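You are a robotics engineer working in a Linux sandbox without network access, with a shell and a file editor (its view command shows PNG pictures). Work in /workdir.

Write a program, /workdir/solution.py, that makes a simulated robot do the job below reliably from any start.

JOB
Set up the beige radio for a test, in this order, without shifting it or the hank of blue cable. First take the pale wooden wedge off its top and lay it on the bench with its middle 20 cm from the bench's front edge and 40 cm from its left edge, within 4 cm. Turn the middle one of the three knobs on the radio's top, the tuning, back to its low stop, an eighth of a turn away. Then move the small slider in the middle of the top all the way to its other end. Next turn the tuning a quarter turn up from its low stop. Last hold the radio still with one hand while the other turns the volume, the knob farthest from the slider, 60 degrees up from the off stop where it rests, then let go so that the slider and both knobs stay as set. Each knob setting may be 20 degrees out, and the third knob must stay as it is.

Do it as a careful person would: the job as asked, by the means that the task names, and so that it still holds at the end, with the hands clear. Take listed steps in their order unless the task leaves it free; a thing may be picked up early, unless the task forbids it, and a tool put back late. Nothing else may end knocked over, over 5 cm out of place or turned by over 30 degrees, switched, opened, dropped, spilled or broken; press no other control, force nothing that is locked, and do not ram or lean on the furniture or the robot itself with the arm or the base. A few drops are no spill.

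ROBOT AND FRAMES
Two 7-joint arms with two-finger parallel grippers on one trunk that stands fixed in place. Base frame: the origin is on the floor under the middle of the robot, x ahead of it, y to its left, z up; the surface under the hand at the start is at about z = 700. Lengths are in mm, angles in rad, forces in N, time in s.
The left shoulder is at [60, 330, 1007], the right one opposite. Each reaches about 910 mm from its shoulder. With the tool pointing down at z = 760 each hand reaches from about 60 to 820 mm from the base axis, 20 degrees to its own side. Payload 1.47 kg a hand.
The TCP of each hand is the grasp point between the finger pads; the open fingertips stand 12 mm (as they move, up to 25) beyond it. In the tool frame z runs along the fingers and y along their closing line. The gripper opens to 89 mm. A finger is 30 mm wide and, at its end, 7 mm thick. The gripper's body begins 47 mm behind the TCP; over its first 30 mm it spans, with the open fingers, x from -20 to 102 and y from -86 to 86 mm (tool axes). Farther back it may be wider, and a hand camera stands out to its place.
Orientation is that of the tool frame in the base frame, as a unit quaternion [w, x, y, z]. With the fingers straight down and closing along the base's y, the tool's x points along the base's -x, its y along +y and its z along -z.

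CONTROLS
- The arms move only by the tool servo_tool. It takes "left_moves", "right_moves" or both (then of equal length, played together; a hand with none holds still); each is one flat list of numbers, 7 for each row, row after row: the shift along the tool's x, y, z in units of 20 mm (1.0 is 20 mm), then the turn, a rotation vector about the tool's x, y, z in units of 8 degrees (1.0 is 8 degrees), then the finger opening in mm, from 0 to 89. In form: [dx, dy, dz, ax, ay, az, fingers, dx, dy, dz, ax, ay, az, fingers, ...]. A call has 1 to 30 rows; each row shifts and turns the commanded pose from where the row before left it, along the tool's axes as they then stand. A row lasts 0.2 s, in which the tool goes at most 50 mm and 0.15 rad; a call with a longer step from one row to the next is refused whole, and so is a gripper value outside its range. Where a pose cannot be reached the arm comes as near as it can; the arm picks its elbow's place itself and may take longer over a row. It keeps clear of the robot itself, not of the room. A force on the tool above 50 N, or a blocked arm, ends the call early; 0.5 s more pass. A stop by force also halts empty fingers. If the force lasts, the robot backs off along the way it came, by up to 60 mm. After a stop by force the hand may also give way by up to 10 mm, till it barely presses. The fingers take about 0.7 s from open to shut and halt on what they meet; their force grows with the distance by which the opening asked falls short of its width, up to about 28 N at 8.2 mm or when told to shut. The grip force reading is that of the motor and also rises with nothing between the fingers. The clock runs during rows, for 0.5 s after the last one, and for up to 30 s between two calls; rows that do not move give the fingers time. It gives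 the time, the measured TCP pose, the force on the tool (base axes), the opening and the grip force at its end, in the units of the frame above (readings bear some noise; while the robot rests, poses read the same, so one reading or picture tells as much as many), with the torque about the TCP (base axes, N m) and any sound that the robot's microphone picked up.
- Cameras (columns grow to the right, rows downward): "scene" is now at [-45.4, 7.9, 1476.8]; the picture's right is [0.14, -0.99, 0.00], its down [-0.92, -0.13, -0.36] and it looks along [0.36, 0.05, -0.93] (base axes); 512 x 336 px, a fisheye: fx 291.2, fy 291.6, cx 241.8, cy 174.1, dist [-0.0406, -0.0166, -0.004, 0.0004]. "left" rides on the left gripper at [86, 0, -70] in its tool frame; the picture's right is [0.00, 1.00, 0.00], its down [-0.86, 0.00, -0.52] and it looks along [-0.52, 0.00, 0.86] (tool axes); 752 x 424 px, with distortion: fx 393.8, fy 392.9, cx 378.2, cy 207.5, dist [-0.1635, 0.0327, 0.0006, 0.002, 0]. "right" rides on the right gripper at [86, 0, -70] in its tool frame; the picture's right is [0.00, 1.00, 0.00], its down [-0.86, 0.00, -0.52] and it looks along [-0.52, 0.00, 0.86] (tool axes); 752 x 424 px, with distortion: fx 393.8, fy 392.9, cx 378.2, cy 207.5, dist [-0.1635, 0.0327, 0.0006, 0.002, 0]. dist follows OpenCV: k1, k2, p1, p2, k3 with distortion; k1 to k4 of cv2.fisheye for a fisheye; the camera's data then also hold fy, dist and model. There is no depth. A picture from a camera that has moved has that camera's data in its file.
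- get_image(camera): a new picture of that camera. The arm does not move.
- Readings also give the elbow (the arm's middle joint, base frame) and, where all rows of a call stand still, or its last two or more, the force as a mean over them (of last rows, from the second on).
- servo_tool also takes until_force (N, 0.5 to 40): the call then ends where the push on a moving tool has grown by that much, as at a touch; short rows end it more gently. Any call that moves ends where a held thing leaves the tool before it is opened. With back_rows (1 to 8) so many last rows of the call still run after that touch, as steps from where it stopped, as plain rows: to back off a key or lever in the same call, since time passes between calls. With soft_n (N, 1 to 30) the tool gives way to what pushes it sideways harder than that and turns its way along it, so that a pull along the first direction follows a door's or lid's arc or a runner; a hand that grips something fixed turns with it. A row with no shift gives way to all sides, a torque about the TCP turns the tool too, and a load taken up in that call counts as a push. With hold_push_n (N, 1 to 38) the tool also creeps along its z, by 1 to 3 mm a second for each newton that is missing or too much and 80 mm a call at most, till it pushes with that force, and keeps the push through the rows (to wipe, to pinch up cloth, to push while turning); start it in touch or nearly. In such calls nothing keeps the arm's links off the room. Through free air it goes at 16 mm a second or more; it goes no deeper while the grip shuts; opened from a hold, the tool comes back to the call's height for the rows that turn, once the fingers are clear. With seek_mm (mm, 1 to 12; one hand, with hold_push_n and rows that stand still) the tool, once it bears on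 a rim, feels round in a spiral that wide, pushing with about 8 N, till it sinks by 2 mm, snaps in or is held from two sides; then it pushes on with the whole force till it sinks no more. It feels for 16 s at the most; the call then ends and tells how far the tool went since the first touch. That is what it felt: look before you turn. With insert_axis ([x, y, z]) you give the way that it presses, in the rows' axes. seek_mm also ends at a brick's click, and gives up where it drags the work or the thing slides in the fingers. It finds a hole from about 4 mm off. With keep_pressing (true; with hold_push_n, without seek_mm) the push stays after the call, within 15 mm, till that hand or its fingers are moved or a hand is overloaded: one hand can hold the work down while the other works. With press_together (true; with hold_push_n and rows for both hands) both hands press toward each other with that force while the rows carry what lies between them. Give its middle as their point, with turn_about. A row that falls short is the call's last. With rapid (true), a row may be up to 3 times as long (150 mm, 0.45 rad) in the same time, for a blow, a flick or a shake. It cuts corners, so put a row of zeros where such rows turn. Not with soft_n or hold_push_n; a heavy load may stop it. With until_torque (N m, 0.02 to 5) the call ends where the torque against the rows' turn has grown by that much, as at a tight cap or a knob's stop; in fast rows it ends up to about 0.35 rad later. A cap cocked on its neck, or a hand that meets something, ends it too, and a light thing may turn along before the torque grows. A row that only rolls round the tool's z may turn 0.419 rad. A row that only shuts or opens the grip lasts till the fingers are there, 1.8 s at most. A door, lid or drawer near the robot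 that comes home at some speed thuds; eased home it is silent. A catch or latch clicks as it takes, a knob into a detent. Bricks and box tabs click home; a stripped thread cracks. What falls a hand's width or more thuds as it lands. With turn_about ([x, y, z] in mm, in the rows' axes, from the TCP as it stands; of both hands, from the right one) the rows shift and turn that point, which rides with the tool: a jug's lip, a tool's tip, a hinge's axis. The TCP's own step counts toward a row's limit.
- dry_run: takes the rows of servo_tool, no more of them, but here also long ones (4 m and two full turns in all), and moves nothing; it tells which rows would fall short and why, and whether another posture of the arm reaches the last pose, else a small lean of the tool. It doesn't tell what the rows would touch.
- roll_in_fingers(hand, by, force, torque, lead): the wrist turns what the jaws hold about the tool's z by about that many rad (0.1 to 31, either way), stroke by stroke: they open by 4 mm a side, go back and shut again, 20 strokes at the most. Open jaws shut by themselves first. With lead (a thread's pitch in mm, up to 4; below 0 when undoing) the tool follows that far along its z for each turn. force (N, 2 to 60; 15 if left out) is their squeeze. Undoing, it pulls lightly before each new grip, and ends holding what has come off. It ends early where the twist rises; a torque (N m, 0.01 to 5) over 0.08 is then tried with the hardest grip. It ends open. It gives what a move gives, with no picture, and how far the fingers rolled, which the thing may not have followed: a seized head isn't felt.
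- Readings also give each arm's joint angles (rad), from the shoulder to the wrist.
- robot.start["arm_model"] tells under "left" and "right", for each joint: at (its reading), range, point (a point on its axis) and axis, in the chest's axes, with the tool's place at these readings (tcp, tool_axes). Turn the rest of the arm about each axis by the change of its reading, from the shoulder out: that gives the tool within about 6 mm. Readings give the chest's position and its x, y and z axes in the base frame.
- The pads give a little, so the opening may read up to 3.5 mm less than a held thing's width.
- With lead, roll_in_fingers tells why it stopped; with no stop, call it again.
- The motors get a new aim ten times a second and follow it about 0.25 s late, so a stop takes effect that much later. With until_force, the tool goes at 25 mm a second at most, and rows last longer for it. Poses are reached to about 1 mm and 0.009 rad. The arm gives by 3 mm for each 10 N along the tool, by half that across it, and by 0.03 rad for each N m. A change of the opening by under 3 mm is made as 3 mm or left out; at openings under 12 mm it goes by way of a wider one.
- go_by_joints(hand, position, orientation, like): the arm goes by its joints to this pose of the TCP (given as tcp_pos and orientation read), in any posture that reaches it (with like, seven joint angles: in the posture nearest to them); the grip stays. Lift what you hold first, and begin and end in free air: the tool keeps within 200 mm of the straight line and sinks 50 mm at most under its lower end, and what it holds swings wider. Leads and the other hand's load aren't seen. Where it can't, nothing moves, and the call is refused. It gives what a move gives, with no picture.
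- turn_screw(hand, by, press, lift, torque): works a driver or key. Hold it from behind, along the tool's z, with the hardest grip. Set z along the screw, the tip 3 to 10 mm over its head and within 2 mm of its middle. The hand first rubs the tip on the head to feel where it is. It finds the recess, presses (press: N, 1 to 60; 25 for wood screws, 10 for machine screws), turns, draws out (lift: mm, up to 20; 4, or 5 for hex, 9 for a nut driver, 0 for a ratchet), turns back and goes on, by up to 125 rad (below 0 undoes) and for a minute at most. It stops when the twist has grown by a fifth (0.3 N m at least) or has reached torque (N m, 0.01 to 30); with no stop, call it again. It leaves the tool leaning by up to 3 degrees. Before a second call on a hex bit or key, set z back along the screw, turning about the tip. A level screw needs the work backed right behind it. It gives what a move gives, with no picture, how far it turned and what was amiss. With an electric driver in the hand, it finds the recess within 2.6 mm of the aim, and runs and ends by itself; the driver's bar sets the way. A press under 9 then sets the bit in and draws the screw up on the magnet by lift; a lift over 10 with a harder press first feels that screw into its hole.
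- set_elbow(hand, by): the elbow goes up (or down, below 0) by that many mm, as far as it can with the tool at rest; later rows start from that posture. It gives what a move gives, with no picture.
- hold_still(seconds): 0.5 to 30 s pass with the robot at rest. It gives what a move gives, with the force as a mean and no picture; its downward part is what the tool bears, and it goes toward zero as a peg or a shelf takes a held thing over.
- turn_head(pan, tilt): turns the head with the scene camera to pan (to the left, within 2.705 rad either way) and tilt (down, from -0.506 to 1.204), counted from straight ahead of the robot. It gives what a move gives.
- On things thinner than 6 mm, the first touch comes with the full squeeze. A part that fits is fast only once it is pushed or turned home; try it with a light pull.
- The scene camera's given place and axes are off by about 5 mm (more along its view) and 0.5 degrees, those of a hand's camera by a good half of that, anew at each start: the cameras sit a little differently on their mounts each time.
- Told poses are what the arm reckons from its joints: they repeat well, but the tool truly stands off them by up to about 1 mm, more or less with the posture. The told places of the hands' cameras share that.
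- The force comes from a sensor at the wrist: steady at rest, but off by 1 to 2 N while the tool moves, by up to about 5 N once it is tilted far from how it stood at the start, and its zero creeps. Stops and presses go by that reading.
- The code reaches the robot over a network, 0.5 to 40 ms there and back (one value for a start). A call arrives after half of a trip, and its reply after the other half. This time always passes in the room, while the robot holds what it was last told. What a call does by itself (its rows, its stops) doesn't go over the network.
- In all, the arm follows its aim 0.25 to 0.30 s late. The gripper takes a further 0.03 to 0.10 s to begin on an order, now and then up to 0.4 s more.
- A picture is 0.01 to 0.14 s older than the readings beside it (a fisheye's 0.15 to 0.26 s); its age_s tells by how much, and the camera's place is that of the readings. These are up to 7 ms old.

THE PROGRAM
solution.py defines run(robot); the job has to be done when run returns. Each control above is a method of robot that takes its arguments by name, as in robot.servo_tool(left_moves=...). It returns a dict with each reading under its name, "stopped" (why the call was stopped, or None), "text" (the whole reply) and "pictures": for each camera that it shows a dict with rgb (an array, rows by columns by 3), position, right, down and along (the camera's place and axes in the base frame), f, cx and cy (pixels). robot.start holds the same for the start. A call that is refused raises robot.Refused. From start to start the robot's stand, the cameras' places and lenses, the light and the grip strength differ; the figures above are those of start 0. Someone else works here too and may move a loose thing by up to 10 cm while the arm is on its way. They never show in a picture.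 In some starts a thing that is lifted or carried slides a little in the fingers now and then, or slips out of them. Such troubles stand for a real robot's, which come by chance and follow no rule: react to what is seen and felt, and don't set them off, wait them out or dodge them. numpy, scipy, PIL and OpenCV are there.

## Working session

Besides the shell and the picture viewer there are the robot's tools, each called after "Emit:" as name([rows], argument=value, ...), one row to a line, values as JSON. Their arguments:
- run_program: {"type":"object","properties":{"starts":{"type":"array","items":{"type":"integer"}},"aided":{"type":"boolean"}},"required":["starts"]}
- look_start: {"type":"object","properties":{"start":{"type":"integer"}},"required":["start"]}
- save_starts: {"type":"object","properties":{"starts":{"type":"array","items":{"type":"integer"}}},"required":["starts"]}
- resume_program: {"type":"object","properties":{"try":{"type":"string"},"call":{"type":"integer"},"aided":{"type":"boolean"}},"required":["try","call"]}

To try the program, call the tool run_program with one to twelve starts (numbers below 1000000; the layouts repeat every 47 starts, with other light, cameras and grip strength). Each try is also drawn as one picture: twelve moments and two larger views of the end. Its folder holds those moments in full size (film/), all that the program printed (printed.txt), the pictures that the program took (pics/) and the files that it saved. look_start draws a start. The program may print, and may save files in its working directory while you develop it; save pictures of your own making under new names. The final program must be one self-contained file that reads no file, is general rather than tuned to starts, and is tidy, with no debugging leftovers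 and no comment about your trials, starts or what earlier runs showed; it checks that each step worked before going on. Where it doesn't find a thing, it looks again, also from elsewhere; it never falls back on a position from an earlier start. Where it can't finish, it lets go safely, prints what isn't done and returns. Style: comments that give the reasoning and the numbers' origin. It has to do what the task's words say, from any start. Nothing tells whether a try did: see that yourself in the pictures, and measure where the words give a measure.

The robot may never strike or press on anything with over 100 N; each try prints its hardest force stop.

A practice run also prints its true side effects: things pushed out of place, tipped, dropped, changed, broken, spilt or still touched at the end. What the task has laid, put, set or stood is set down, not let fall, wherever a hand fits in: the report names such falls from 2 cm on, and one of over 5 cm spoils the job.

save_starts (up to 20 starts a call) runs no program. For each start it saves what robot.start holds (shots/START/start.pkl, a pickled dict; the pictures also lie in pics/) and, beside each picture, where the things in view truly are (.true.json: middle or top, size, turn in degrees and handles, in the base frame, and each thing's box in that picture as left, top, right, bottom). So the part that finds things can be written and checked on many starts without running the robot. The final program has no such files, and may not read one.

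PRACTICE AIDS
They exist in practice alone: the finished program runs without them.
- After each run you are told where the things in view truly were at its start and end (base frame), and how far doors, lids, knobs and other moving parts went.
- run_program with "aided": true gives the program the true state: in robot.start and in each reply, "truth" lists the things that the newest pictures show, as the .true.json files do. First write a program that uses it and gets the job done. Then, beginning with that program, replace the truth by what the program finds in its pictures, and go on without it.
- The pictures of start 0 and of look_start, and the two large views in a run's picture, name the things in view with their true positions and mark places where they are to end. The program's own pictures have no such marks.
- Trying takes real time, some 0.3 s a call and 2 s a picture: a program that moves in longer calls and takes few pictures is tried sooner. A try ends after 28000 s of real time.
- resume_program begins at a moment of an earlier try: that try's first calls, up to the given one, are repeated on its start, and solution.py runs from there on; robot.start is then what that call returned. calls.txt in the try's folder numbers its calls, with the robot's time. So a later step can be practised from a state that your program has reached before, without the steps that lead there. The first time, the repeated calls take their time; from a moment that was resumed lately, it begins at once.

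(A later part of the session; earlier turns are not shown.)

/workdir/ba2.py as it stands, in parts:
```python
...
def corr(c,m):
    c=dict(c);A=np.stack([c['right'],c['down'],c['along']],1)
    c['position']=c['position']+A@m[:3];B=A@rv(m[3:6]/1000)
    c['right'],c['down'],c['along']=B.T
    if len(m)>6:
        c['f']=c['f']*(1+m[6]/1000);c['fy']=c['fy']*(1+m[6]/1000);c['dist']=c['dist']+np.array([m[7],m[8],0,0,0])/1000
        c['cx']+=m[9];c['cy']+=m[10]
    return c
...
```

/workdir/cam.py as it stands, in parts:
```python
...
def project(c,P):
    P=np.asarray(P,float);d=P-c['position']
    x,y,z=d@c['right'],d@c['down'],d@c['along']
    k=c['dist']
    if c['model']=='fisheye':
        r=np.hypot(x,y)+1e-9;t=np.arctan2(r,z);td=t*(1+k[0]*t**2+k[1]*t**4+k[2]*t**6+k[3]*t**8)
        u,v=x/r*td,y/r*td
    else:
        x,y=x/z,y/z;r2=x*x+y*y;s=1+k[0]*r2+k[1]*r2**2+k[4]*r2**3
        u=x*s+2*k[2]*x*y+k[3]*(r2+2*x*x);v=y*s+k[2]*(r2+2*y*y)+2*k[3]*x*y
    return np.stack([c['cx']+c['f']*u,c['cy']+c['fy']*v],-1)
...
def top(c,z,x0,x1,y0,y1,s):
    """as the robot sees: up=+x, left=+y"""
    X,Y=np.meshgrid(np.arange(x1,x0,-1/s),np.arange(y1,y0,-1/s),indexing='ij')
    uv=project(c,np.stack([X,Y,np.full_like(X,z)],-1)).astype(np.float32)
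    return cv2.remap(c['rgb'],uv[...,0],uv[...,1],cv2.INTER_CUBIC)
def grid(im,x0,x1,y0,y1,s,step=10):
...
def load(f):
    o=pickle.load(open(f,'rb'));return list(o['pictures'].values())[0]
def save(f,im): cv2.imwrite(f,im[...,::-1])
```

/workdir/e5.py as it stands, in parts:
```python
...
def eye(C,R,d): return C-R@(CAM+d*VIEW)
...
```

```bash
cd /workdir; cat > t.py <<'E'
from ba2 import *
S=[0,1,3,4,5,6,7,8,9,10,11,12]
M=pickle.load(open('m008c.pkl','rb'))
def knob(s):
    o=pickle.load(open(f'runs/008_start{s}/v4.pkl','rb'))
    return np.array([t for t in o['truth'] if t['name']=='radio tuning knob'][0]['centre'])
A=(-20,90,-75,135,7)
def rect(s,n,z,A=A,sh=(0,0)):
    k=knob(s)+[sh[0],sh[1],0];c=corr(load(f'runs/008_start{s}/{n}.pkl'),M[s])
    return top(c,z,k[0]+A[0],k[0]+A[1],k[1]+A[2],k[1]+A[3],A[4]).astype(np.float32)
def g(im): 
    x=cv2.cvtColor(im,cv2.COLOR_RGB2GRAY);x=np.log(np.maximum(x,0)+10);return x-cv2.GaussianBlur(x,(0,0),14)
N=['v0','v1','v2','v3','v4','w0','w3','k0']
ref=g(np.mean([rect(s,'v4',800) for s in S],0))[150:530,550:1350]
SH={}
for s in S:
    out=[]
    for n in N:
        r=cv2.matchTemplate(g(rect(s,n,800))[122:558,522:1378],ref,cv2.TM_CCOEFF_NORMED)
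        _,v,_,l=cv2.minMaxLoc(r);SH[s,n]=((28-l[1])/7,(28-l[0])/7);out.append('%5.1f %5.1f'%SH[s,n])
    print('%2d'%s,' |'.join(out))
print('  ',' |'.join('%5.1f %5.1f'%tuple(np.mean([SH[s,n] for s in S],0)) for n in N))
pickle.dump(SH,open('sh.pkl','wb'))
a=np.mean([rect(s,n,800,sh=SH[s,n]) for s in S for n in ('v4','k0')],0)
A2=(-12,45,-35,155,7.7)
b=np.mean([rect(s,n,812.2,A2,sh=SH[s,n]) for s in S for n in ('v4','v1','v3','v0')],0)
a=grid(np.clip(a*1.3,0,255).astype(np.uint8),*A);b=grid(np.clip(b*1.3,0,255).astype(np.uint8),*A2)
save('v/a.png',np.vstack([a,np.pad(b,((0,0),(0,a.shape[1]-b.shape[1]),(0,0)))]))
E
python t.py
```

```text
 0   0.0   1.0 | -0.3   1.1 |  0.0   1.3 | -0.1   1.3 |  0.3   0.4 | -0.1  -0.6 | -0.4   1.3 |  0.0   1.0
 1   0.1   0.9 |  0.7   0.4 |  1.3   0.9 |  1.1   1.1 |  0.4   0.6 |  0.7  -0.7 |  0.9   0.4 |  0.7   0.6
 3  -1.1  -0.6 |  0.0  -0.4 |  0.0   0.0 |  0.6  -0.1 | -0.3  -0.1 |  0.0  -1.3 |  0.1  -0.4 |  0.0   0.1
 4  -0.3   0.9 |  1.0   1.1 |  1.4   1.4 |  0.9   1.6 |  0.9   1.0 |  0.7   0.6 |  0.0   2.0 |  1.0   1.0
 5   0.1   1.0 |  0.3   0.7 |  0.7   0.9 |  0.3   1.1 |  0.1   0.0 |  0.1  -1.1 |  0.1   0.9 |  0.0   1.0
 6  -0.1  -0.1 | -0.1  -0.4 | -0.4  -0.4 |  0.3  -0.1 | -0.1  -0.4 | -0.1  -1.7 |  0.0  -0.9 | -0.1  -0.3
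 7  -0.1   0.6 | -0.1   0.4 |  0.0   0.7 |  0.1   0.6 |  0.0   0.1 | -0.3  -1.1 | -0.4   0.7 |  0.0   0.6
 8  -2.4   0.6 | -0.7   1.7 |  0.1   1.9 | -0.6   2.0 | -0.7   1.9 | -0.6   0.4 | -1.1   2.1 | -0.4   1.3
 9   0.7  -1.4 |  0.4  -1.3 | -0.3  -1.9 |  0.3  -1.1 |  0.1  -2.0 |  0.3  -3.4 |  1.1  -3.0 |  0.4  -1.4
10  -0.3   1.0 | -1.1   1.0 | -1.9   0.7 | -1.3   0.9 | -1.3  -0.4 | -1.0  -2.0 | -0.7   0.0 | -1.1   0.6
11   0.1   0.7 |  0.0   0.6 |  0.1   0.3 |  0.3   0.6 |  0.0   0.0 | -0.1  -1.3 |  0.0   0.3 |  0.0   0.3
12  -0.3   0.4 |  0.1   0.3 | -0.1   0.7 |  0.0   0.7 |  0.0   0.0 | -0.1  -0.3 | -0.4   0.4 | -0.1   0.7
    -0.3   0.4 |  0.0   0.4 |  0.1   0.5 |  0.2   0.7 | -0.0   0.1 | -0.0  -1.0 | -0.1   0.3 |  0.0   0.5
```

View /workdir/v/a.png

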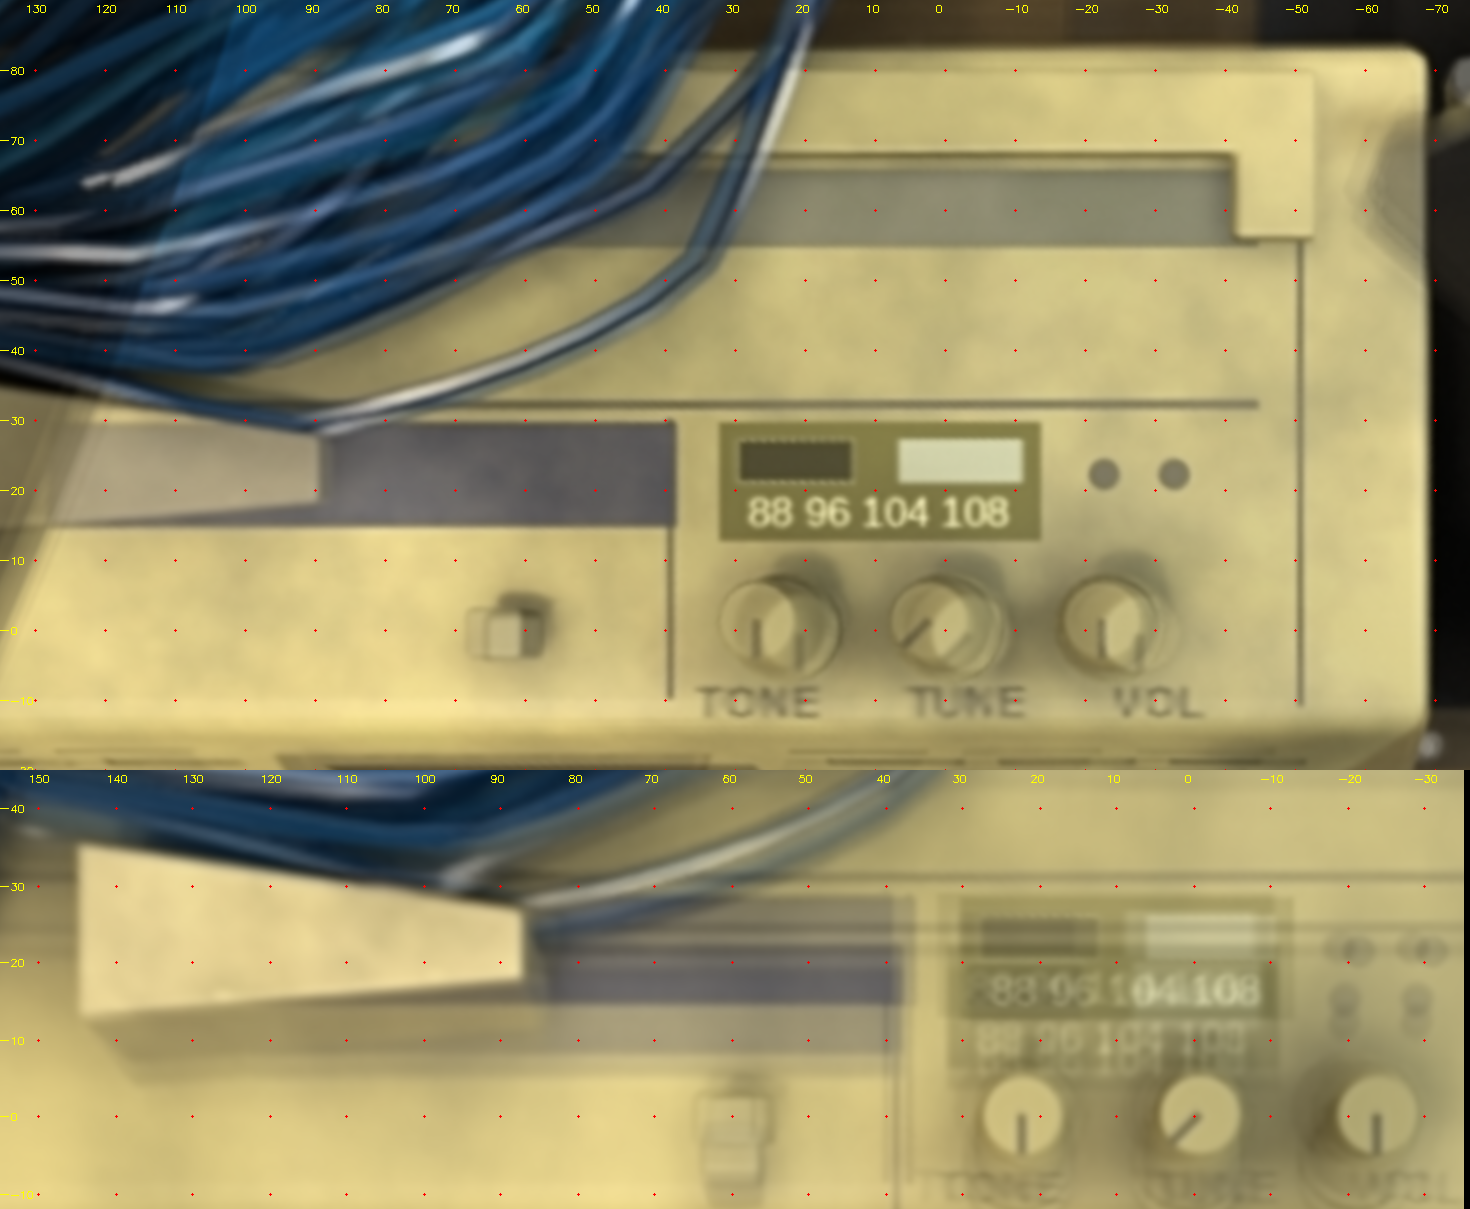

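```bash
cd /workdir; cat > vis.py <<'E'
import itertools

import cv2
import numpy as np
from scipy import ndimage, optimize
from scipy.spatial.transform import Rotation

BENCH_Z = 700.0
RADIO_HEIGHT = 100.0
KNOB_HEIGHT = 12.2
KNOBS = {"tone": 23.05j, "tuning": 0j, "volume": -23.05j}
SLIDER_HEIGHT = 6.0
SLIDER_ENDS = (-0.5 + 62j, -0.5 + 50j)
WEDGE_HEIGHT = 12.0


def turned(degrees):
    return np.exp(1j * np.radians(degrees))


def xyz(point, z):
    point = np.asarray(point)
    return np.stack(np.broadcast_arrays(point.real, point.imag, z), axis=-1)


def line(a, b):
    """Points 0.5 mm apart from a to b (row 0), with the normal to their left (row 1)."""
    n = max(2, round(abs(b - a) * 2))
    return np.array([a + (b - a) * (np.arange(n) + 0.5) / n, np.full(n, 1j * (b - a) / abs(b - a))])


def polygon(*corners):
    return np.hstack([line(a, b) for a, b in zip(corners, corners[1:] + corners[:1])])


def box(a, b):
    return polygon(a, complex(b.real, a.imag), b, complex(a.real, b.imag))


def circle(middle, radius):
    outward = turned(np.linspace(0, 360, round(4 * np.pi * radius), endpoint=False))
    return np.array([middle + radius * outward, -outward])


RADIO_MARKS = np.hstack([
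    box(12.6 - 12.9j, 29.6 + 32.9j), box(21.1 + 14.1j, 27.1 + 30.1j), box(21.1 - 10.5j, 27.1 + 7.5j),
    circle(22.2 - 21.9j, 2.25), circle(22.2 - 31.9j, 2.25),
    line(14.6 + 39.1j, 29.6 + 39.1j), line(14.6 + 39.1j, 14.6 + 80j), line(29.6 + 39.1j, 29.6 + 80j),
    line(32.2 - 43.9j, 32.2 + 35j), line(-10 + 40.1j, 14.6 + 40.1j), line(-11 - 49.9j, 55 - 49.9j),
    line(54.8 - 41j, 54.8 + 30j)])
WEDGE_FLAT = polygon(-28.8 - 11.2j, 28.8 - 4.3j, 28.8 + 4.3j, -28.8 + 11.2j)


class Camera:
    def __init__(self):
        self.mount = np.zeros(6)


class Picture:
    def __init__(self, data, camera):
        self.rgb = np.ascontiguousarray(data["rgb"])
        self.camera = camera
        self.told_place = np.array(data["position"], float)
        self.told_axes = np.column_stack([data["right"], data["down"], data["along"]])
        self.lens = np.array([[data["f"], 0, data["cx"]], [0, data["fy"], data["cy"]], [0, 0, 1]])
        self.dist = np.array(data["dist"], float)

    def pose(self):
        mount = self.camera.mount
        return (self.told_place + self.told_axes @ mount[:3],
                self.told_axes @ Rotation.from_rotvec(mount[3:] / 1000).as_matrix())

    def colours(self, points):
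        place, axes = self.pose()
        x, y, depth = np.moveaxis((points - place) @ axes, -1, 0)
        x, y = x / np.maximum(depth, 1), y / np.maximum(depth, 1)
        r2 = x * x + y * y
        k1, k2, p1, p2, k3 = self.dist
        bulge = 1 + r2 * (k1 + r2 * (k2 + r2 * k3))
        u = (x * bulge + 2 * p1 * x * y + p2 * (r2 + 2 * x * x)) * self.lens[0, 0] + self.lens[0, 2]
        v = (y * bulge + 2 * p2 * x * y + p1 * (r2 + 2 * y * y)) * self.lens[1, 1] + self.lens[1, 2]
        rows, columns = self.rgb.shape[:2]
        seen = (depth > 1) & (u > 2) & (u < columns - 3) & (v > 2) & (v < rows - 3)
        u, v = np.clip(u, 0, columns - 1), np.clip(v, 0, rows - 1)
        rgb = cv2.remap(self.rgb.astype(np.float32), u.astype(np.float32), v.astype(np.float32), cv2.INTER_CUBIC)
        return np.maximum(rgb, 0), seen


class Plan:
    def __init__(self, pictures, middle, z, reach, step, blur, faint=0.03):
        self.step = step
        self.corner = middle - reach
        xs, ys = (np.arange(0, 2 * r, step) for r in (reach.real, reach.imag))
        self.points = self.corner + xs[:, None] + 1j * ys
        self.edges = self.lines = self.rgb = count = 0
        for picture in pictures:
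            rgb, seen = picture.colours(xyz(self.points, z))
            light = cv2.GaussianBlur(np.log(rgb.mean(axis=2) + 10), (0, 0), blur / step)
            along_x, along_y = np.gradient(light, step)
            slope = along_x + 1j * along_y
            slope *= seen / np.hypot(abs(slope), faint / blur)
            self.edges, self.lines = self.edges + slope, self.lines + slope ** 2
            self.rgb, count = self.rgb + rgb * seen[..., None], count + seen
        self.seen = count > 0
        count = np.maximum(count, 1)
        self.edges, self.lines, self.rgb = self.edges / count, self.lines / count, self.rgb / count[..., None]
        self.lines = ndimage.gaussian_filter(self.lines, blur / step)

    def at(self, field, points):
        cell = (points - self.corner) / self.step
        return ndimage.map_coordinates(field, [cell.real, cell.imag], order=1)

    def score(self, outline, place, turn, signed):
        points, normals = outline * turned(turn)
        field, normals = (self.edges, normals) if signed else (self.lines, normals ** 2)
        return float(np.mean(self.at(field, place + points) * normals.conj()).real)

    def refine(self, outline, place, turn, signed):
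        lever = np.degrees(1 / abs(outline[0]).max())
        def misfit(v):
            return -self.score(outline, place + complex(v[0], v[1]), turn + v[2] * lever, signed)
        simplex = np.vstack([np.zeros(3), self.step * np.eye(3)])
        best = optimize.minimize(misfit, np.zeros(3), method="Nelder-Mead", options={"initial_simplex": simplex, "xatol": 0.02})
        return -best.fun, place + complex(*best.x[:2]), turn + best.x[2] * lever

    def find(self, outline, turns, signed, allowed=True):
        field = self.edges if signed else self.lines
        half = int(abs(outline[0]).max() / self.step) + 2
        found = []
        for turn in turns:
            points, normals = outline * turned(turn)
            kernel = np.zeros((2 * half + 1, 2 * half + 1), complex)
            cells = tuple(np.round(v / self.step).astype(int) + half for v in (points.real, points.imag))
            np.add.at(kernel, cells, (normals if signed else normals ** 2) / len(points))
            scores = sum(cv2.filter2D(np.float32(part(field)), -1, np.float32(part(kernel)), borderType=cv2.BORDER_CONSTANT)
                         for part in (np.real, np.imag))
            scores = np.where(allowed, scores, -1)
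            found.append((scores.max(), self.points.flat[scores.argmax()], turn))
        _, place, turn = max(found, key=lambda f: f[0])
        return self.refine(outline, place, turn, signed)


def calibrate(pictures):
    sift = cv2.SIFT_create(2500, contrastThreshold=0.015)
    features = []
    for picture in pictures:
        grey = cv2.resize(cv2.cvtColor(picture.rgb, cv2.COLOR_RGB2GRAY), None, fx=2, fy=2, interpolation=cv2.INTER_CUBIC)
        spots, looks = sift.detectAndCompute(grey, None)
        pixels = (np.array([spot.pt for spot in spots]) - 0.75) / 2
        flat = cv2.undistortPointsIter(pixels[:, None], picture.lens, picture.dist, None, None, (3, 30, 1e-8))[:, 0]
        rays = np.column_stack([flat, np.ones(len(flat))])
        features.append((rays / np.linalg.norm(rays, axis=1, keepdims=True), looks))
    pairs = [(i, j, a.queryIdx, a.trainIdx)
             for i, j in itertools.combinations(range(len(pictures)), 2)
             for a, b in cv2.BFMatcher().knnMatch(features[i][1], features[j][1], k=2) if a.distance < 0.7 * b.distance]
    views = np.array(pairs)[:, :2].T
    rays = np.array([(features[i][0][m], features[j][0][n]) for i, j, m, n in pairs]).swapaxes(0, 1)
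    camera = pictures[0].camera

    def misses(mount):
        camera.mount = mount
        places, axes = map(np.array, zip(*(picture.pose() for picture in pictures)))
        a, b = np.einsum("snij,snj->sni", axes[views], rays)
        base, across = places[views[1]] - places[views[0]], np.cross(a, b)
        sine = np.linalg.norm(across, axis=1) + 1e-9
        ranges = np.array([(np.cross(base, ray) * across).sum(1) for ray in (b, a)]) / sine ** 2
        pixels = (base * across).sum(1) / sine / (np.hypot(*ranges) + 1e-9) * pictures[0].lens[0, 0]
        height = places[views[0], 2] + a[:, 2] * ranges[0]
        return pixels, (sine > 0.1) & (ranges.min(0) > 60) & (ranges.max(0) < 500) & (abs(height - BENCH_Z - 60) < 70)

    mount = np.zeros(6)
    for limit in (20, 5, 2):
        pixels, sound = misses(mount)
        use = sound & (abs(pixels) < limit)
        mount = optimize.least_squares(lambda m: np.r_[misses(m)[0][use], m / 10], mount, loss="soft_l1", f_scale=0.3).x
    camera.mount = mount
    return use.sum()
E
cat > off.py <<'E'
import pickle,time,numpy as np
from cam import load,save
np.set_printoptions(precision=1,suppress=True,linewidth=200)
S=[0,1,3,4,5,6,7,8,9,10,11,12]
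def truth(s,n,name,run='008'):
    o=pickle.load(open(f'runs/{run}_start{s}/{n}.pkl','rb'))
    t=[t for t in o['truth'] if name in t['name']]
    return t[0] if t else None
def K(s): 
    c=truth(s,'v4','tuning')['centre'];return complex(c[0]-.3,c[1])
def f(c): return '%5.1f%+5.1f'%(c.real,c.imag)
E
cat > t.py <<'E'
from vis import *
from off import *
for s in S:
    cam=Camera();t=time.time()
    p=Picture(load(f'runs/008_start{s}/survey.pkl'),cam)
    pl=Plan([p],700+0j,800,350+500j,1.5,1.2)
    sc,pos,tn=pl.find(RADIO_MARKS,np.arange(-40,41,4),False)
    sc2,pos2,tn2=pl.find(RADIO_MARKS,np.arange(-40,41,4),False,abs(pl.points-pos)>70)
    sc3,pos3,tn3=pl.find(RADIO_MARKS,np.arange(-40,41,4),False,abs(pl.points-pos)>8)
    print(s,'%.2f'%sc,f(pos-K(s)),'%.1f'%tn,'| next %.2f'%sc2,f(pos2-K(s)),'| near %.2f'%sc3,f(pos3-K(s)),'%.1fs'%(time.time()-t))
E
python t.py
```

```text
0 0.46  -1.8 +3.0 -0.4 | next 0.36 161.3+23.0 | near 0.36  23.0-14.9 1.9s
1 0.43   0.5 +0.9 0.1 | next 0.38 152.3+41.1 | near 0.37  25.5-16.8 1.7s
3 0.47   5.5 +0.3 0.2 | next 0.46 -93.6-11.6 | near 0.46 -93.6-11.6 1.6s
4 0.40  -0.8 +0.1 -0.4 | next 0.37 149.7+29.4 | near 0.36  23.8-18.4 1.6s
5 0.50   3.5 +0.9 -0.0 | next 0.41 -68.6-16.1 | near 0.41 -68.6-16.1 1.5s
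6 0.43   0.7 -2.5 -0.2 | next 0.41 -82.4 -8.6 | near 0.41 -82.4 -8.6 1.5s
7 0.43   4.2 +5.3 -0.4 | next 0.38 170.5+33.8 | near 0.38 170.5+33.8 1.5s
8 0.44   3.1 -2.5 -0.3 | next 0.39 -107.5-328.2 | near 0.37  28.7-21.6 1.5s
9 0.45   3.0 -0.1 0.0 | next 0.42 -65.8 -9.6 | near 0.42 -65.8 -9.6 1.6s
10 0.47  -4.1 +5.8 0.2 | next 0.38 -85.7-14.3 | near 0.38 -85.7-14.3 1.6s
11 0.42  -0.0 -0.9 0.0 | next 0.38 152.5+37.8 | near 0.39 -68.5 -5.5 1.6s
12 0.39  20.9-17.4 0.9 | next 0.38 156.2+29.5 | near 0.42  -3.5 -0.3 1.6s
```

```bash
cd /workdir; cat > t.py <<'E'
from vis import *
from off import *
def flip(o): return o*np.array([[1],[-1]])
def chain(*c): return np.hstack([line(a,b) for a,b in zip(c,c[1:])])
SG=np.hstack([flip(np.hstack([box(12.6 - 12.9j, 29.6 + 32.9j),box(21.1 + 14.1j, 27.1 + 30.1j),circle(22.2 - 21.9j, 2.25), circle(22.2 - 31.9j, 2.25),
   chain(14.6+80j,14.6+39.1j,29.6+39.1j,29.6+80j),chain(54.8+30j,54.8-41j,67-41j,67+30j)])),box(21.1 - 10.5j, 27.1 + 7.5j),chain(-10-68j,83.3-68j,83.3+20j)])
ims=[]
for s in S:
  for n in ('survey','v0'):
    cam=Camera();t=time.time()
    p=Picture(load(f'runs/008_start{s}/{n}.pkl'),cam)
    pl=Plan([p],700+0j,800,350+500j,1.5,1.2,0.05)
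    sc,pos,tn=pl.find(SG,np.arange(-40,41,4),True)
    sc2,pos2,tn2=pl.find(SG,np.arange(-40,41,4),True,abs(pl.points-pos)>70)
    sc3,pos3,tn3=pl.find(SG,np.arange(-40,41,4),True,abs(pl.points-pos)>12)
    print(s,n,'%.2f'%sc,f(pos-K(s)),'%.1f'%tn,'| next %.2f'%sc2,f(pos2-K(s)),'| near %.2f'%sc3,f(pos3-K(s)),'%.1fs'%(time.time()-t))
E
python t.py
```

```text
0 survey 0.72  -0.9 +2.8 0.4 | next 0.43 -126.3-308.9 | near 0.43 -126.3-308.9 2.0s
0 v0 0.58  -0.7 +1.3 0.5 | next 0.38 -92.8+69.2 | near 0.38 -92.8+69.2 2.0s
1 survey 0.64   1.4 +1.0 0.4 | next 0.39 -135.4-291.7 | near 0.39 -135.4-291.7 2.0s
1 v0 0.61   0.1 -0.4 0.3 | next 0.39 -92.8+66.9 | near 0.39 -92.8+66.9 2.1s
3 survey 0.63   4.5 +0.4 -0.7 | next 0.39 -84.3-10.4 | near 0.39 -84.3-10.4 2.1s
3 v0 0.60   1.0 -1.0 0.0 | next 0.41 -93.9+64.0 | near 0.41 -93.9+64.0 2.3s
4 survey 0.66   0.6 -0.0 0.7 | next 0.36 -135.1-260.5 | near 0.40  -0.1+39.8 2.2s
4 v0 0.62   2.2 -0.4 1.0 | next 0.38 -91.2+67.7 | near 0.38 -91.2+67.7 2.2s
5 survey 0.68   3.9 +0.2 0.4 | next 0.41 -125.0-270.4 | near 0.41 -125.0-270.4 2.1s
5 v0 0.59   2.4 +0.4 -0.5 | next 0.39 -90.7+68.8 | near 0.39 -90.7+68.8 2.1s
6 survey 0.64   2.2 -3.5 0.8 | next 0.36 -136.5-251.2 | near 0.40   1.8+36.5 2.1s
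6 v0 0.62  -2.6 -1.7 -0.6 | next 0.37 -94.2+67.3 | near 0.37 -94.2+67.3 2.2s
7 survey 0.68   4.1 +5.3 -0.4 | next 0.41 -124.1-297.8 | near 0.41 -124.1-297.8 2.2s
7 v0 0.62   0.7 +3.8 -0.4 | next 0.38 -92.1+71.1 | near 0.38 -92.1+71.1 1.9s
8 survey 0.68   4.0 -2.6 0.3 | next 0.43 -85.3-11.8 | near 0.43 -85.3-11.8 2.0s
8 v0 0.63   0.1 -2.8 0.7 | next 0.40 -94.2+62.8 | near 0.40 -94.2+62.8 1.9s
9 survey 0.69   4.2 -0.5 0.3 | next 0.38 -132.7-288.1 | near 0.38 -132.7-288.1 1.9s
9 v0 0.60   1.8 -1.0 0.2 | next 0.38 -90.3+66.9 | near 0.38 -90.3+66.9 1.9s
10 survey 0.68  -3.5 +5.2 1.0 | next 0.42 -127.1-267.7 | near 0.42 -127.1-267.7 1.9s
10 v0 0.59  -3.2 +3.8 0.3 | next 0.38 -95.5+69.5 | near 0.38 -95.5+69.5 2.0s
11 survey 0.66   1.3 -1.1 0.1 | next 0.38 -139.6-291.5 | near 0.41   1.0+39.2 1.9s
11 v0 0.58  -0.3 +0.0 -1.1 | next 0.38 -92.1+68.3 | near 0.38 -92.1+68.3 2.0s
12 survey 0.70  -3.3 +0.2 0.7 | next 0.38 -126.7-248.9 | near 0.38 -126.7-248.9 2.1s
12 v0 0.56  -0.1 +0.0 1.0 | next 0.37 -91.7+68.3 | near 0.37 -91.7+68.3 2.1s
```

```bash
cd /workdir; python - <<'E'
import re
s=open('vis.py').read()
a=s.index('def polygon');b=s.index('WEDGE_FLAT =')
s=s[:a]+'''def chain(*corners):
    return np.hstack([line(a, b) for a, b in zip(corners, corners[1:])])


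def box(a, b):
    return chain(a, complex(b.real, a.imag), b, complex(a.real, b.imag), a)


def circle(middle, radius):
    outward = turned(np.linspace(0, 360, round(4 * np.pi * radius), endpoint=False))
    return np.array([middle + radius * outward, -outward])


def dark(outline):
    return outline * [[1], [-1]]


RADIO_PATCHES = np.hstack([
    dark(box(12.6 - 12.9j, 29.6 + 32.9j)), dark(box(21.1 + 14.1j, 27.1 + 30.1j)), box(21.1 - 10.5j, 27.1 + 7.5j),
    dark(circle(22.2 - 21.9j, 2.25)), dark(circle(22.2 - 31.9j, 2.25)),
    dark(chain(14.6 + 80j, 14.6 + 39.1j, 29.6 + 39.1j, 29.6 + 80j)), dark(line(54.8 + 30j, 54.8 - 41j))])
RADIO_ROUGH = np.hstack([RADIO_PATCHES, dark(chain(54.8 - 41j, 67 - 41j, 67 + 30j)), chain(-10 - 68j, 83.3 - 68j, 83.3 + 20j)])
RADIO_MARKS = np.hstack([RADIO_PATCHES, line(32.2 - 43.9j, 32.2 + 35j), line(-10 + 40.1j, 14.6 + 40.1j), line(-11 - 49.9j, 55 - 49.9j)])
'''+s[b:]
s=s.replace("polygon(-28.8 - 11.2j, 28.8 - 4.3j, 28.8 + 4.3j, -28.8 + 11.2j)","chain(-28.8 - 11.2j, 28.8 - 4.3j, 28.8 + 4.3j, -28.8 + 11.2j, -28.8 - 11.2j)")
open('vis.py','w').write(s)
E
cat > t.py <<'E'
from vis import *
from off import *
M=pickle.load(open('m008c.pkl','rb'))
for s in S:
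    cam=Camera()
    P={n:Picture(load(f'runs/008_start{s}/{n}.pkl'),cam) for n in ['survey','v0','v1','v2','v3','v4','w0','k0','k1']}
    print(s,M[s][:6])
    for names in (['survey','v0','v3','v4','w0'],['survey','v0','v1','v3','v4','w0'],['survey','v0','v3','v4','w0','k0','k1']):
        t=time.time();n=calibrate([P[k] for k in names]);t=time.time()-t
        ps=[P[k] for k in names[1:]]
        def fit(z,ps=ps): return Plan(ps,K(s)+22+15j,z,48+80j,0.5,0.6).refine(RADIO_PATCHES,K(s),0,True)
        z=optimize.minimize_scalar(lambda z:-fit(z)[0],bounds=(790,810),options={'xatol':0.1}).x
        sc,pos,tn=fit(z)
        sk,pk,tk=fit(z,[P['k0']])
        print('  ',cam.mount-M[s][:6],n,'%.1fs'%t,'z %.1f sc %.2f'%(z,sc),f(pos-K(s)),'%.1f'%tn,'| k0 %.2f'%sk,f(pk-K(s)),'%.1f'%tk)
E
python t.py
```

```text
0 [ 0.5 -0.1 -0.7 -3.3 -4.7  3.8]
   [-0.2 -0.5  1.5  1.7 -0.2 -1.7] 461 1.7s z 797.5 sc 0.79   1.9 +0.1 -0.0 | k0 0.96   0.9 +1.9 -0.0
   [-0.1  0.   0.8 -1.4  0.4  0.4] 581 2.1s z 800.0 sc 0.82   0.3 +0.4 -0.1 | k0 0.95   0.2 -0.0 -0.1
   [ 0.1 -0.2  0.8 -1.2 -0.4  0.4] 709 2.5s z 799.9 sc 0.80   0.4 +0.4 -0.0 | k0 0.95   0.4 +0.4 -0.0
1 [ 1.6  0.2  0.7 -0.4 -4.8  4.7]
   [-0.3  0.6 -0.6  0.6  1.3 -2. ] 428 1.6s z 801.0 sc 0.84   0.4 +0.3 -0.0 | k0 0.95   0.7 -0.8 -0.0
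   [-0.1 -0.1 -0.8  0.7  0.6 -2.4] 580 2.1s z 799.4 sc 0.83   1.4 -0.1 0.0 | k0 0.96   1.4 +0.3 0.0
   [-0.1 -0.2 -1.1 -0.5  0.6 -3. ] 745 2.5s z 799.6 sc 0.81   1.4 -0.1 0.0 | k0 0.96   1.4 +0.1 0.0
3 [-0.4 -1.3  4.7  0.2 -1.8  0.6]
   [ 0.1  0.8 -0.5 -0.3  0.4  1. ] 440 1.7s z 801.1 sc 0.84  -0.7 -0.8 -0.3 | k0 0.96  -0.1 -1.8 -0.0
   [ 0.1  0.  -0.3  0.7 -0.4 -0.4] 556 2.1s z 798.6 sc 0.83   0.9 -1.4 -0.0 | k0 0.96   0.8 -0.1 -0.1
   [-0.   0.5 -0.1  1.7  0.3  0.4] 706 2.6s z 799.2 sc 0.82   0.4 -1.1 -0.0 | k0 0.96   0.4 -0.6 -0.0
4 [ 0.1 -0.9 -2.5 -0.8  2.3  5. ]
   [ 0.2  0.1  0.1  1.8 -0.7 -0.3] 425 1.4s z 798.0 sc 0.79   1.9 -0.1 0.0 | k0 0.94   1.9 +1.0 -0.0
   [ 0.3  0.1  0.1  0.9 -0.7 -0.5] 613 1.8s z 798.8 sc 0.83   1.4 +0.4 -0.0 | k0 0.95   1.7 +0.7 -0.1
   [ 0.3  0.2  0.2  1.  -0.6 -0.8] 866 2.1s z 798.9 sc 0.81   1.4 +0.4 -0.0 | k0 0.95   1.7 +0.6 -0.1
5 [-0.1 -2.   1.1 -1.  -1.  -4. ]
   [-0.5  0.3  0.9  0.8  1.8 -1.2] 621 2.3s z 800.0 sc 0.84   0.7 +0.2 0.0 | k0 0.96  -0.1 +0.2 0.0
   [-0.3  0.   0.7  0.3  1.4 -0.7] 782 2.3s z 799.7 sc 0.87   0.9 +0.1 -0.0 | k0 0.96   0.3 +0.4 -0.1
   [-0.3 -0.1  0.1 -1.3  1.3  0.7] 956 2.6s z 800.7 sc 0.82   0.2 +0.1 -0.1 | k0 0.96   0.2 -0.1 0.0
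6 [ 0.9  2.8  1.7  4.4  0.7 -1.8]
   [-0.2  0.2  0.6  1.1  0.2 -0.4] 561 1.5s z 799.9 sc 0.84   0.4 -0.7 -0.0 | k0 0.96  -0.1 -1.1 -0.0
   [-0.1 -0.1  0.2 -0.2 -0.1  0.3] 737 2.0s z 799.9 sc 0.86   0.4 -1.0 0.0 | k0 0.95   0.2 -1.0 -0.1
   [-0.  -0.4 -0.3 -1.8 -0.3  0.7] 970 2.4s z 800.2 sc 0.81   0.2 -0.9 -0.1 | k0 0.96   0.2 -1.0 -0.0
7 [-2.8  0.6  2.2  5.8 -5.2 -1.5]
   [-0.4  0.1  0.6  0.9  0.7 -1.7] 562 1.6s z 799.3 sc 0.83   0.9 -0.1 0.0 | k0 0.96   0.3 +0.4 -0.1
   [-0.1  0.2  0.4  0.2  0.2 -0.7] 712 2.1s z 800.0 sc 0.85   0.4 -0.1 0.0 | k0 0.95   0.2 -0.1 0.0
   [-0.   0.1  0.2 -0.1 -0.1 -0.3] 981 2.4s z 800.2 sc 0.81   0.2 -0.0 -0.1 | k0 0.95   0.2 -0.3 0.0
8 [ 1.4 -0.7  2.   1.7  2.4 -1.3]
   [ 1.4  1.2 -0.6  1.3 -2.7  2.7] 441 1.6s z 800.2 sc 0.83  -1.3 +0.6 -0.2 | k0 0.95   0.4 -0.6 -0.0
   [ 0.8  0.7 -0.1  2.9 -1.8 -0.5] 625 2.1s z 797.6 sc 0.83   0.4 +0.4 0.0 | k0 0.95   0.9 +0.9 0.0
   [ 0.7  0.9  0.3  4.1 -1.1 -2.3] 836 2.7s z 797.5 sc 0.77   0.4 +0.4 0.0 | k0 0.95   0.9 +1.1 0.0
9 [-0.4 -0.4 -1.8  2.2 -1.7  1.4]
   [-0.5  1.9  1.1  5.9  2.  -1.9] 476 2.3s z 801.4 sc 0.78  -0.1 -1.6 -0.0 | k0 0.94  -0.2 -3.1 -0.2
   [-0.3  1.   0.7  4.5  0.8 -1.4] 591 3.0s z 800.3 sc 0.86   0.7 -2.0 -0.1 | k0 0.96   0.4 -2.1 -0.0
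   [-0.5 -0.1 -0.7 -1.2  1.7 -3.2] 720 3.6s z 801.0 sc 0.80   0.4 -2.4 -0.0 | k0 0.96   0.4 -2.4 0.0
10 [-1.5  2.1  2.3 -0.2 -8.4  4.3]
   [-0.9  0.5 -0.2  3.1  2.6 -0.6] 531 2.0s z 800.3 sc 0.82  -0.6 -0.1 0.0 | k0 0.96  -1.1 +0.1 0.0
   [-0.8 -0.1 -0.8 -0.5  2.7 -1.1] 629 2.4s z 801.1 sc 0.81  -1.1 -0.3 0.4 | k0 0.95  -1.1 -0.3 0.0
   [-0.7 -0.1 -0.9 -0.4  2.2  1. ] 810 2.7s z 801.0 sc 0.79  -1.1 -0.1 -0.0 | k0 0.96  -1.1 -0.2 0.0
11 [ 1.1 -0.3  1.5 -0.7 -2.5 -8.8]
   [-0.4 -0.7  0.1 -0.1  0.3 -2.4] 472 1.7s z 798.6 sc 0.80   1.4 -0.4 0.0 | k0 0.96   0.7 +0.8 0.2
   [-0.2 -0.6 -0.3 -2.6  0.  -1.2] 616 2.7s z 800.4 sc 0.85   0.4 -0.1 0.0 | k0 0.95   0.3 -0.3 -0.0
   [-0.1 -0.6 -0.3 -2.4 -0.2 -0.8] 818 3.3s z 800.4 sc 0.81   0.4 -0.1 0.0 | k0 0.96   0.4 -0.3 -0.0
12 [ 1.1 -0.1 -7.4 -2.2 -1.8  1.7]
   [-0.1  0.   0.3  1.2 -0.  -0.7] 543 2.3s z 799.0 sc 0.84   0.9 -0.4 0.0 | k0 0.96   0.4 +0.4 0.0
   [ 0.  -0.2  0.1 -0.  -0.2 -0.6] 712 2.7s z 799.1 sc 0.86   0.9 -0.5 0.0 | k0 0.96   0.4 +0.4 0.0
   [ 0.1  0.   0.  -0.5 -0.2  0.2] 931 4.0s z 799.9 sc 0.82   0.4 -0.3 0.0 | k0 0.95   0.3 -0.1 -0.1
```

```bash
cd /workdir; cat > t.py <<'E'
from vis import *
from off import *
import cam as C
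M=pickle.load(open('m008c.pkl','rb'))
ims=[]
for s in S:
    cam=Camera();cam.mount=M[s][:6]
    P={n:Picture(load(f'runs/008_start{s}/{n}.pkl'),cam) for n in ['survey','v0','v1','v2','v3','v4','w0','w1','w3','w5','k0','k1','s0']}
    out=[]
    for names in (['v0','v1','v3','v4'],['v4'],['v3'],['w0'],['w1'],['w3'],['s0']):
        t=time.time()
        pl=Plan([P[n] for n in names],K(s)+35+65j,812,80+165j,0.8,0.7,0.03)
        q=pl.points-K(s);al=(q.real>-13)&(q.real<83)&(q.imag>-68)&(q.imag<199)
        sc,pos,tn=pl.find(WEDGE_FLAT,np.arange(0,360,5),True,al)
        sc2,pos2,tn2=pl.find(WEDGE_FLAT,np.arange(0,360,5),True,al&(abs(pl.points-pos)>15))
        out.append('%.2f %s %3.0f (%.2f)'%(sc,f(pos-K(s)-(23.3+116.7j)),tn,sc2))
    print('%2d'%s,' |'.join(out))
E
python t.py
```

```text
 0 0.93   0.7 +0.2 268 (0.49) |0.94   1.2 -0.0 268 (0.72) |0.97   0.0 +0.1 268 (0.75) |0.97   0.5 +0.2 268 (0.67) |0.97   0.4 +0.2 268 (0.75) |0.71  42.0-16.1 115 (0.67) |0.78  48.7-24.3 116 (0.75)
 1 0.94   1.2 +0.3 268 (0.46) |0.94   1.2 +0.0 268 (0.71) |0.97   1.3 +0.6 268 (0.75) |0.98   1.3 +0.1 268 (0.69) |0.96   0.8 +0.2 268 (0.70) |0.68  43.7-16.3 114 (0.64) |0.76  50.3-24.9 115 (0.76)
 3 0.93   0.3 -1.0 268 (0.48) |0.95   0.7 -0.6 268 (0.69) |0.97   0.5 -0.6 268 (0.73) |0.97   0.7 -0.9 269 (0.70) |0.96   0.2 -0.9 268 (0.74) |0.67  47.6-25.2 111 (0.70) |0.75  46.7-26.6 115 (0.77)
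 4 0.92   1.4 +0.6 267 (0.49) |0.93   1.7 +0.4 268 (0.69) |0.97   1.1 +0.5 268 (0.75) |0.97   1.7 +0.4 268 (0.68) |0.96   1.3 +0.5 268 (0.71) |0.73  41.7-14.5 114 (0.70) |0.76  49.4-23.7 115 (0.76)
 5 0.94   0.5 -0.0 268 (0.48) |0.95   0.7 -0.3 268 (0.72) |0.97   0.3 +0.7 269 (0.75) |0.97   0.5 +0.2 268 (0.68) |0.97   0.0 +0.3 268 (0.74) |0.71  42.0-14.5 115 (0.67) |0.76  49.8-24.6 116 (0.74)
 6 0.93   0.3 -1.0 268 (0.48) |0.94   0.6 -1.0 268 (0.72) |0.97   0.2 -0.8 268 (0.76) |0.98   0.3 -1.2 268 (0.67) |0.97   0.2 -0.8 268 (0.75) |0.67  46.4-24.6 110 (0.64) |0.76  49.5-24.9 116 (0.71)
 7 0.93   0.4 -0.3 268 (0.50) |0.94   0.7 -0.3 268 (0.71) |0.97   0.1 -0.0 268 (0.74) |0.98   0.2 -0.2 268 (0.68) |0.96  -0.1 -0.3 268 (0.74) |0.72  41.3-14.7 115 (0.67) |0.75  49.3+27.5 124 (0.78)
 8 0.86  -0.6 -0.0 267 (0.48) |0.94  -0.0 +0.7 268 (0.70) |0.97  -0.5 +0.2 268 (0.73) |0.97   0.2 +1.0 268 (0.66) |0.97  -0.0 +1.0 268 (0.72) |0.73  40.4-14.8 115 (0.67) |0.76  47.9-24.3 115 (0.72)
 9 0.94   0.9 -1.8 268 (0.50) |0.94   1.0 -2.0 268 (0.71) |0.97   0.4 -1.0 268 (0.72) |0.98   0.9 -2.5 268 (0.68) |0.96   0.4 -2.4 268 (0.70) |0.70  43.9-17.5 115 (0.68) |0.75  46.2-24.6 114 (0.77)
10 0.93  -1.1 -0.3 268 (0.48) |0.94  -0.9 -0.8 268 (0.73) |0.97  -1.8 -0.1 269 (0.74) |0.97  -0.9 -0.6 269 (0.66) |0.96  -1.4 -0.1 269 (0.71) |0.65  40.7-14.2 114 (0.61) |0.75  47.8+27.4 124 (0.77)
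11 0.93   0.4 -0.2 268 (0.48) |0.93   0.6 -0.6 268 (0.74) |0.97   0.1 -0.2 268 (0.74) |0.98   0.2 -0.3 268 (0.70) |0.97   0.3 -0.3 268 (0.73) |0.73  41.3-14.6 114 (0.68) |0.78  49.5-24.8 116 (0.75)
12 0.93   0.3 -0.5 268 (0.48) |0.94   0.7 -0.5 268 (0.71) |0.97  -0.1 -0.5 269 (0.73) |0.97   0.3 -0.2 268 (0.70) |0.97  -0.1 -0.3 268 (0.72) |0.73  41.3-15.4 115 (0.69) |0.77  49.0-24.8 116 (0.75)
```

```bash
cd /workdir; cat > t.py <<'E'
from vis import *
from off import *
import cam as C
M=pickle.load(open('m008c.pkl','rb'))
SIDE=box(-28.8-6j,28.8+6j)
def warm(pl):
    r=np.log((pl.rgb[...,0]+5)/(pl.rgb[...,2]+5))
    return ndimage.minimum_filter(ndimage.gaussian_filter(r,1),int(7/pl.step))>0.15
for s in S:
    cam=Camera();cam.mount=M[s][:6]
    P={n:Picture(load(f'runs/008_start{s}/{n}.pkl'),cam) for n in ['survey','v0','w3','w5','k0','k1','s0']}
    out=[];w=truth(s,'w5','wedge');W=complex(*w['centre'][:2])
    for n in ('w5','k0','survey','v0'):
        pl=Plan([P[n]],K(s)-170+100j,712,150+230j,1,0.8,0.06)
        sc,pos,tn=pl.find(WEDGE_FLAT,np.arange(0,360,6),True,warm(pl))
        sc2,pos2,tn2=pl.find(WEDGE_FLAT,np.arange(0,360,6),True,warm(pl)&(abs(pl.points-pos)>15))
        sc3,pos3,tn3=pl.find(SIDE,np.arange(0,180,6),True,warm(pl)&(abs(pl.points-W)>25))
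        out.append('%.2f %s %3.0f (%.2f %.2f)'%(sc,f(pos-W),tn,sc2,sc3))
    for n in ('w3','s0'):
        pl=Plan([P[n]],K(s)+35+65j,812,80+165j,0.8,0.7,0.03)
        q=pl.points-K(s);al=(q.real>-13)&(q.real<83)&(q.imag>-68)&(q.imag<199)
        out.append('%.2f'%pl.find(WEDGE_FLAT,np.arange(0,360,5),True,al&warm(pl))[0])
    print('%2d'%s,' |'.join(out),w['yaw'])
E
python t.py
```

```text
 0 0.96  -1.6 -0.2 294 (0.46 0.52) |0.96  -1.2 -0.5 293 (0.56 0.57) |0.44 143.1-239.9  84 (0.41 0.45) |0.41 144.6-245.6  85 (0.39 0.43) |0.61 |0.62 -65.0
 1 0.96   0.7 -0.2 293 (0.46 0.52) |0.96   0.7 -0.9 293 (0.54 0.55) |0.46 142.2-240.5  85 (0.40 0.44) |0.42 145.6-244.6  85 (0.39 0.42) |0.61 |0.61 -65.0
 3 0.96  -0.3 -1.3 293 (0.44 0.54) |0.96  -1.0 -0.6 293 (0.54 0.57) |0.48 140.8-240.3  84 (0.47 0.48) |0.45  88.9-235.1 264 (0.42 0.46) |0.64 |0.62 -65.0
 4 0.96  -0.3 +0.6 293 (0.47 0.51) |0.94   0.2 +0.2 293 (0.58 0.57) |0.45 141.4-240.0  84 (0.37 0.43) |0.43 145.4-244.5  85 (0.38 0.42) |0.65 |0.65 -65.0
 5 0.96  -0.3 -0.7 294 (0.44 0.68) |0.96  -0.5 -0.8 294 (0.54 0.56) |0.47 144.7-239.5  85 (0.43 0.48) |0.42 145.7-244.6  85 (0.41 0.43) |0.61 |0.61 -65.0
 6 0.96  -0.7 -1.6 293 (0.44 0.56) |0.96  -0.1 -2.5 293 (0.54 0.55) |0.46 142.7-241.1  85 (0.41 0.46) |0.40 145.2-246.6  85 (0.36 0.44) |0.64 |0.60 -65.0
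 7 0.96  -1.6 +0.0 293 (0.43 0.52) |0.96  -1.3 -0.5 293 (0.56 0.61) |0.43 143.1-240.0  84 (0.41 0.45) |0.42 144.6-245.0  85 (0.39 0.44) |0.62 |0.59 -65.0
 8 0.96  -1.8 +0.7 294 (0.42 0.63) |0.95  -0.4 -0.4 293 (0.58 0.56) |0.45 139.6-239.6  85 (0.45 0.45) |0.44 142.7-243.6  85 (0.43 0.45) |0.62 |0.60 -65.0
 9 0.96  -0.3 -2.1 293 (0.47 0.54) |0.96   0.2 -2.4 293 (0.55 0.60) |0.45  85.4-238.9 263 (0.46 0.44) |0.41 145.5-248.0  84 (0.41 0.43) |0.61 |0.60 -65.0
10 0.96  -2.2 -1.5 293 (0.43 0.56) |0.96  -2.3 -2.4 293 (0.53 0.57) |0.44 142.1-239.9  84 (0.44 0.47) |0.42 145.2-245.0  84 (0.39 0.45) |0.61 |0.61 -65.0
11 0.96  -0.7 -0.2 293 (0.44 0.62) |0.96  -1.1 -1.0 293 (0.59 0.55) |0.49 124.7+174.1 108 (0.45 0.44) |0.44 140.3+168.5 335 (0.42 0.44) |0.64 |0.62 -65.0
12 0.96  -1.1 -0.9 293 (0.43 0.52) |0.96  -0.2 -1.7 293 (0.54 0.56) |0.43 142.6-241.0  85 (0.41 0.45) |0.41 145.3-245.5  85 (0.38 0.43) |0.58 |0.62 -65.0
```

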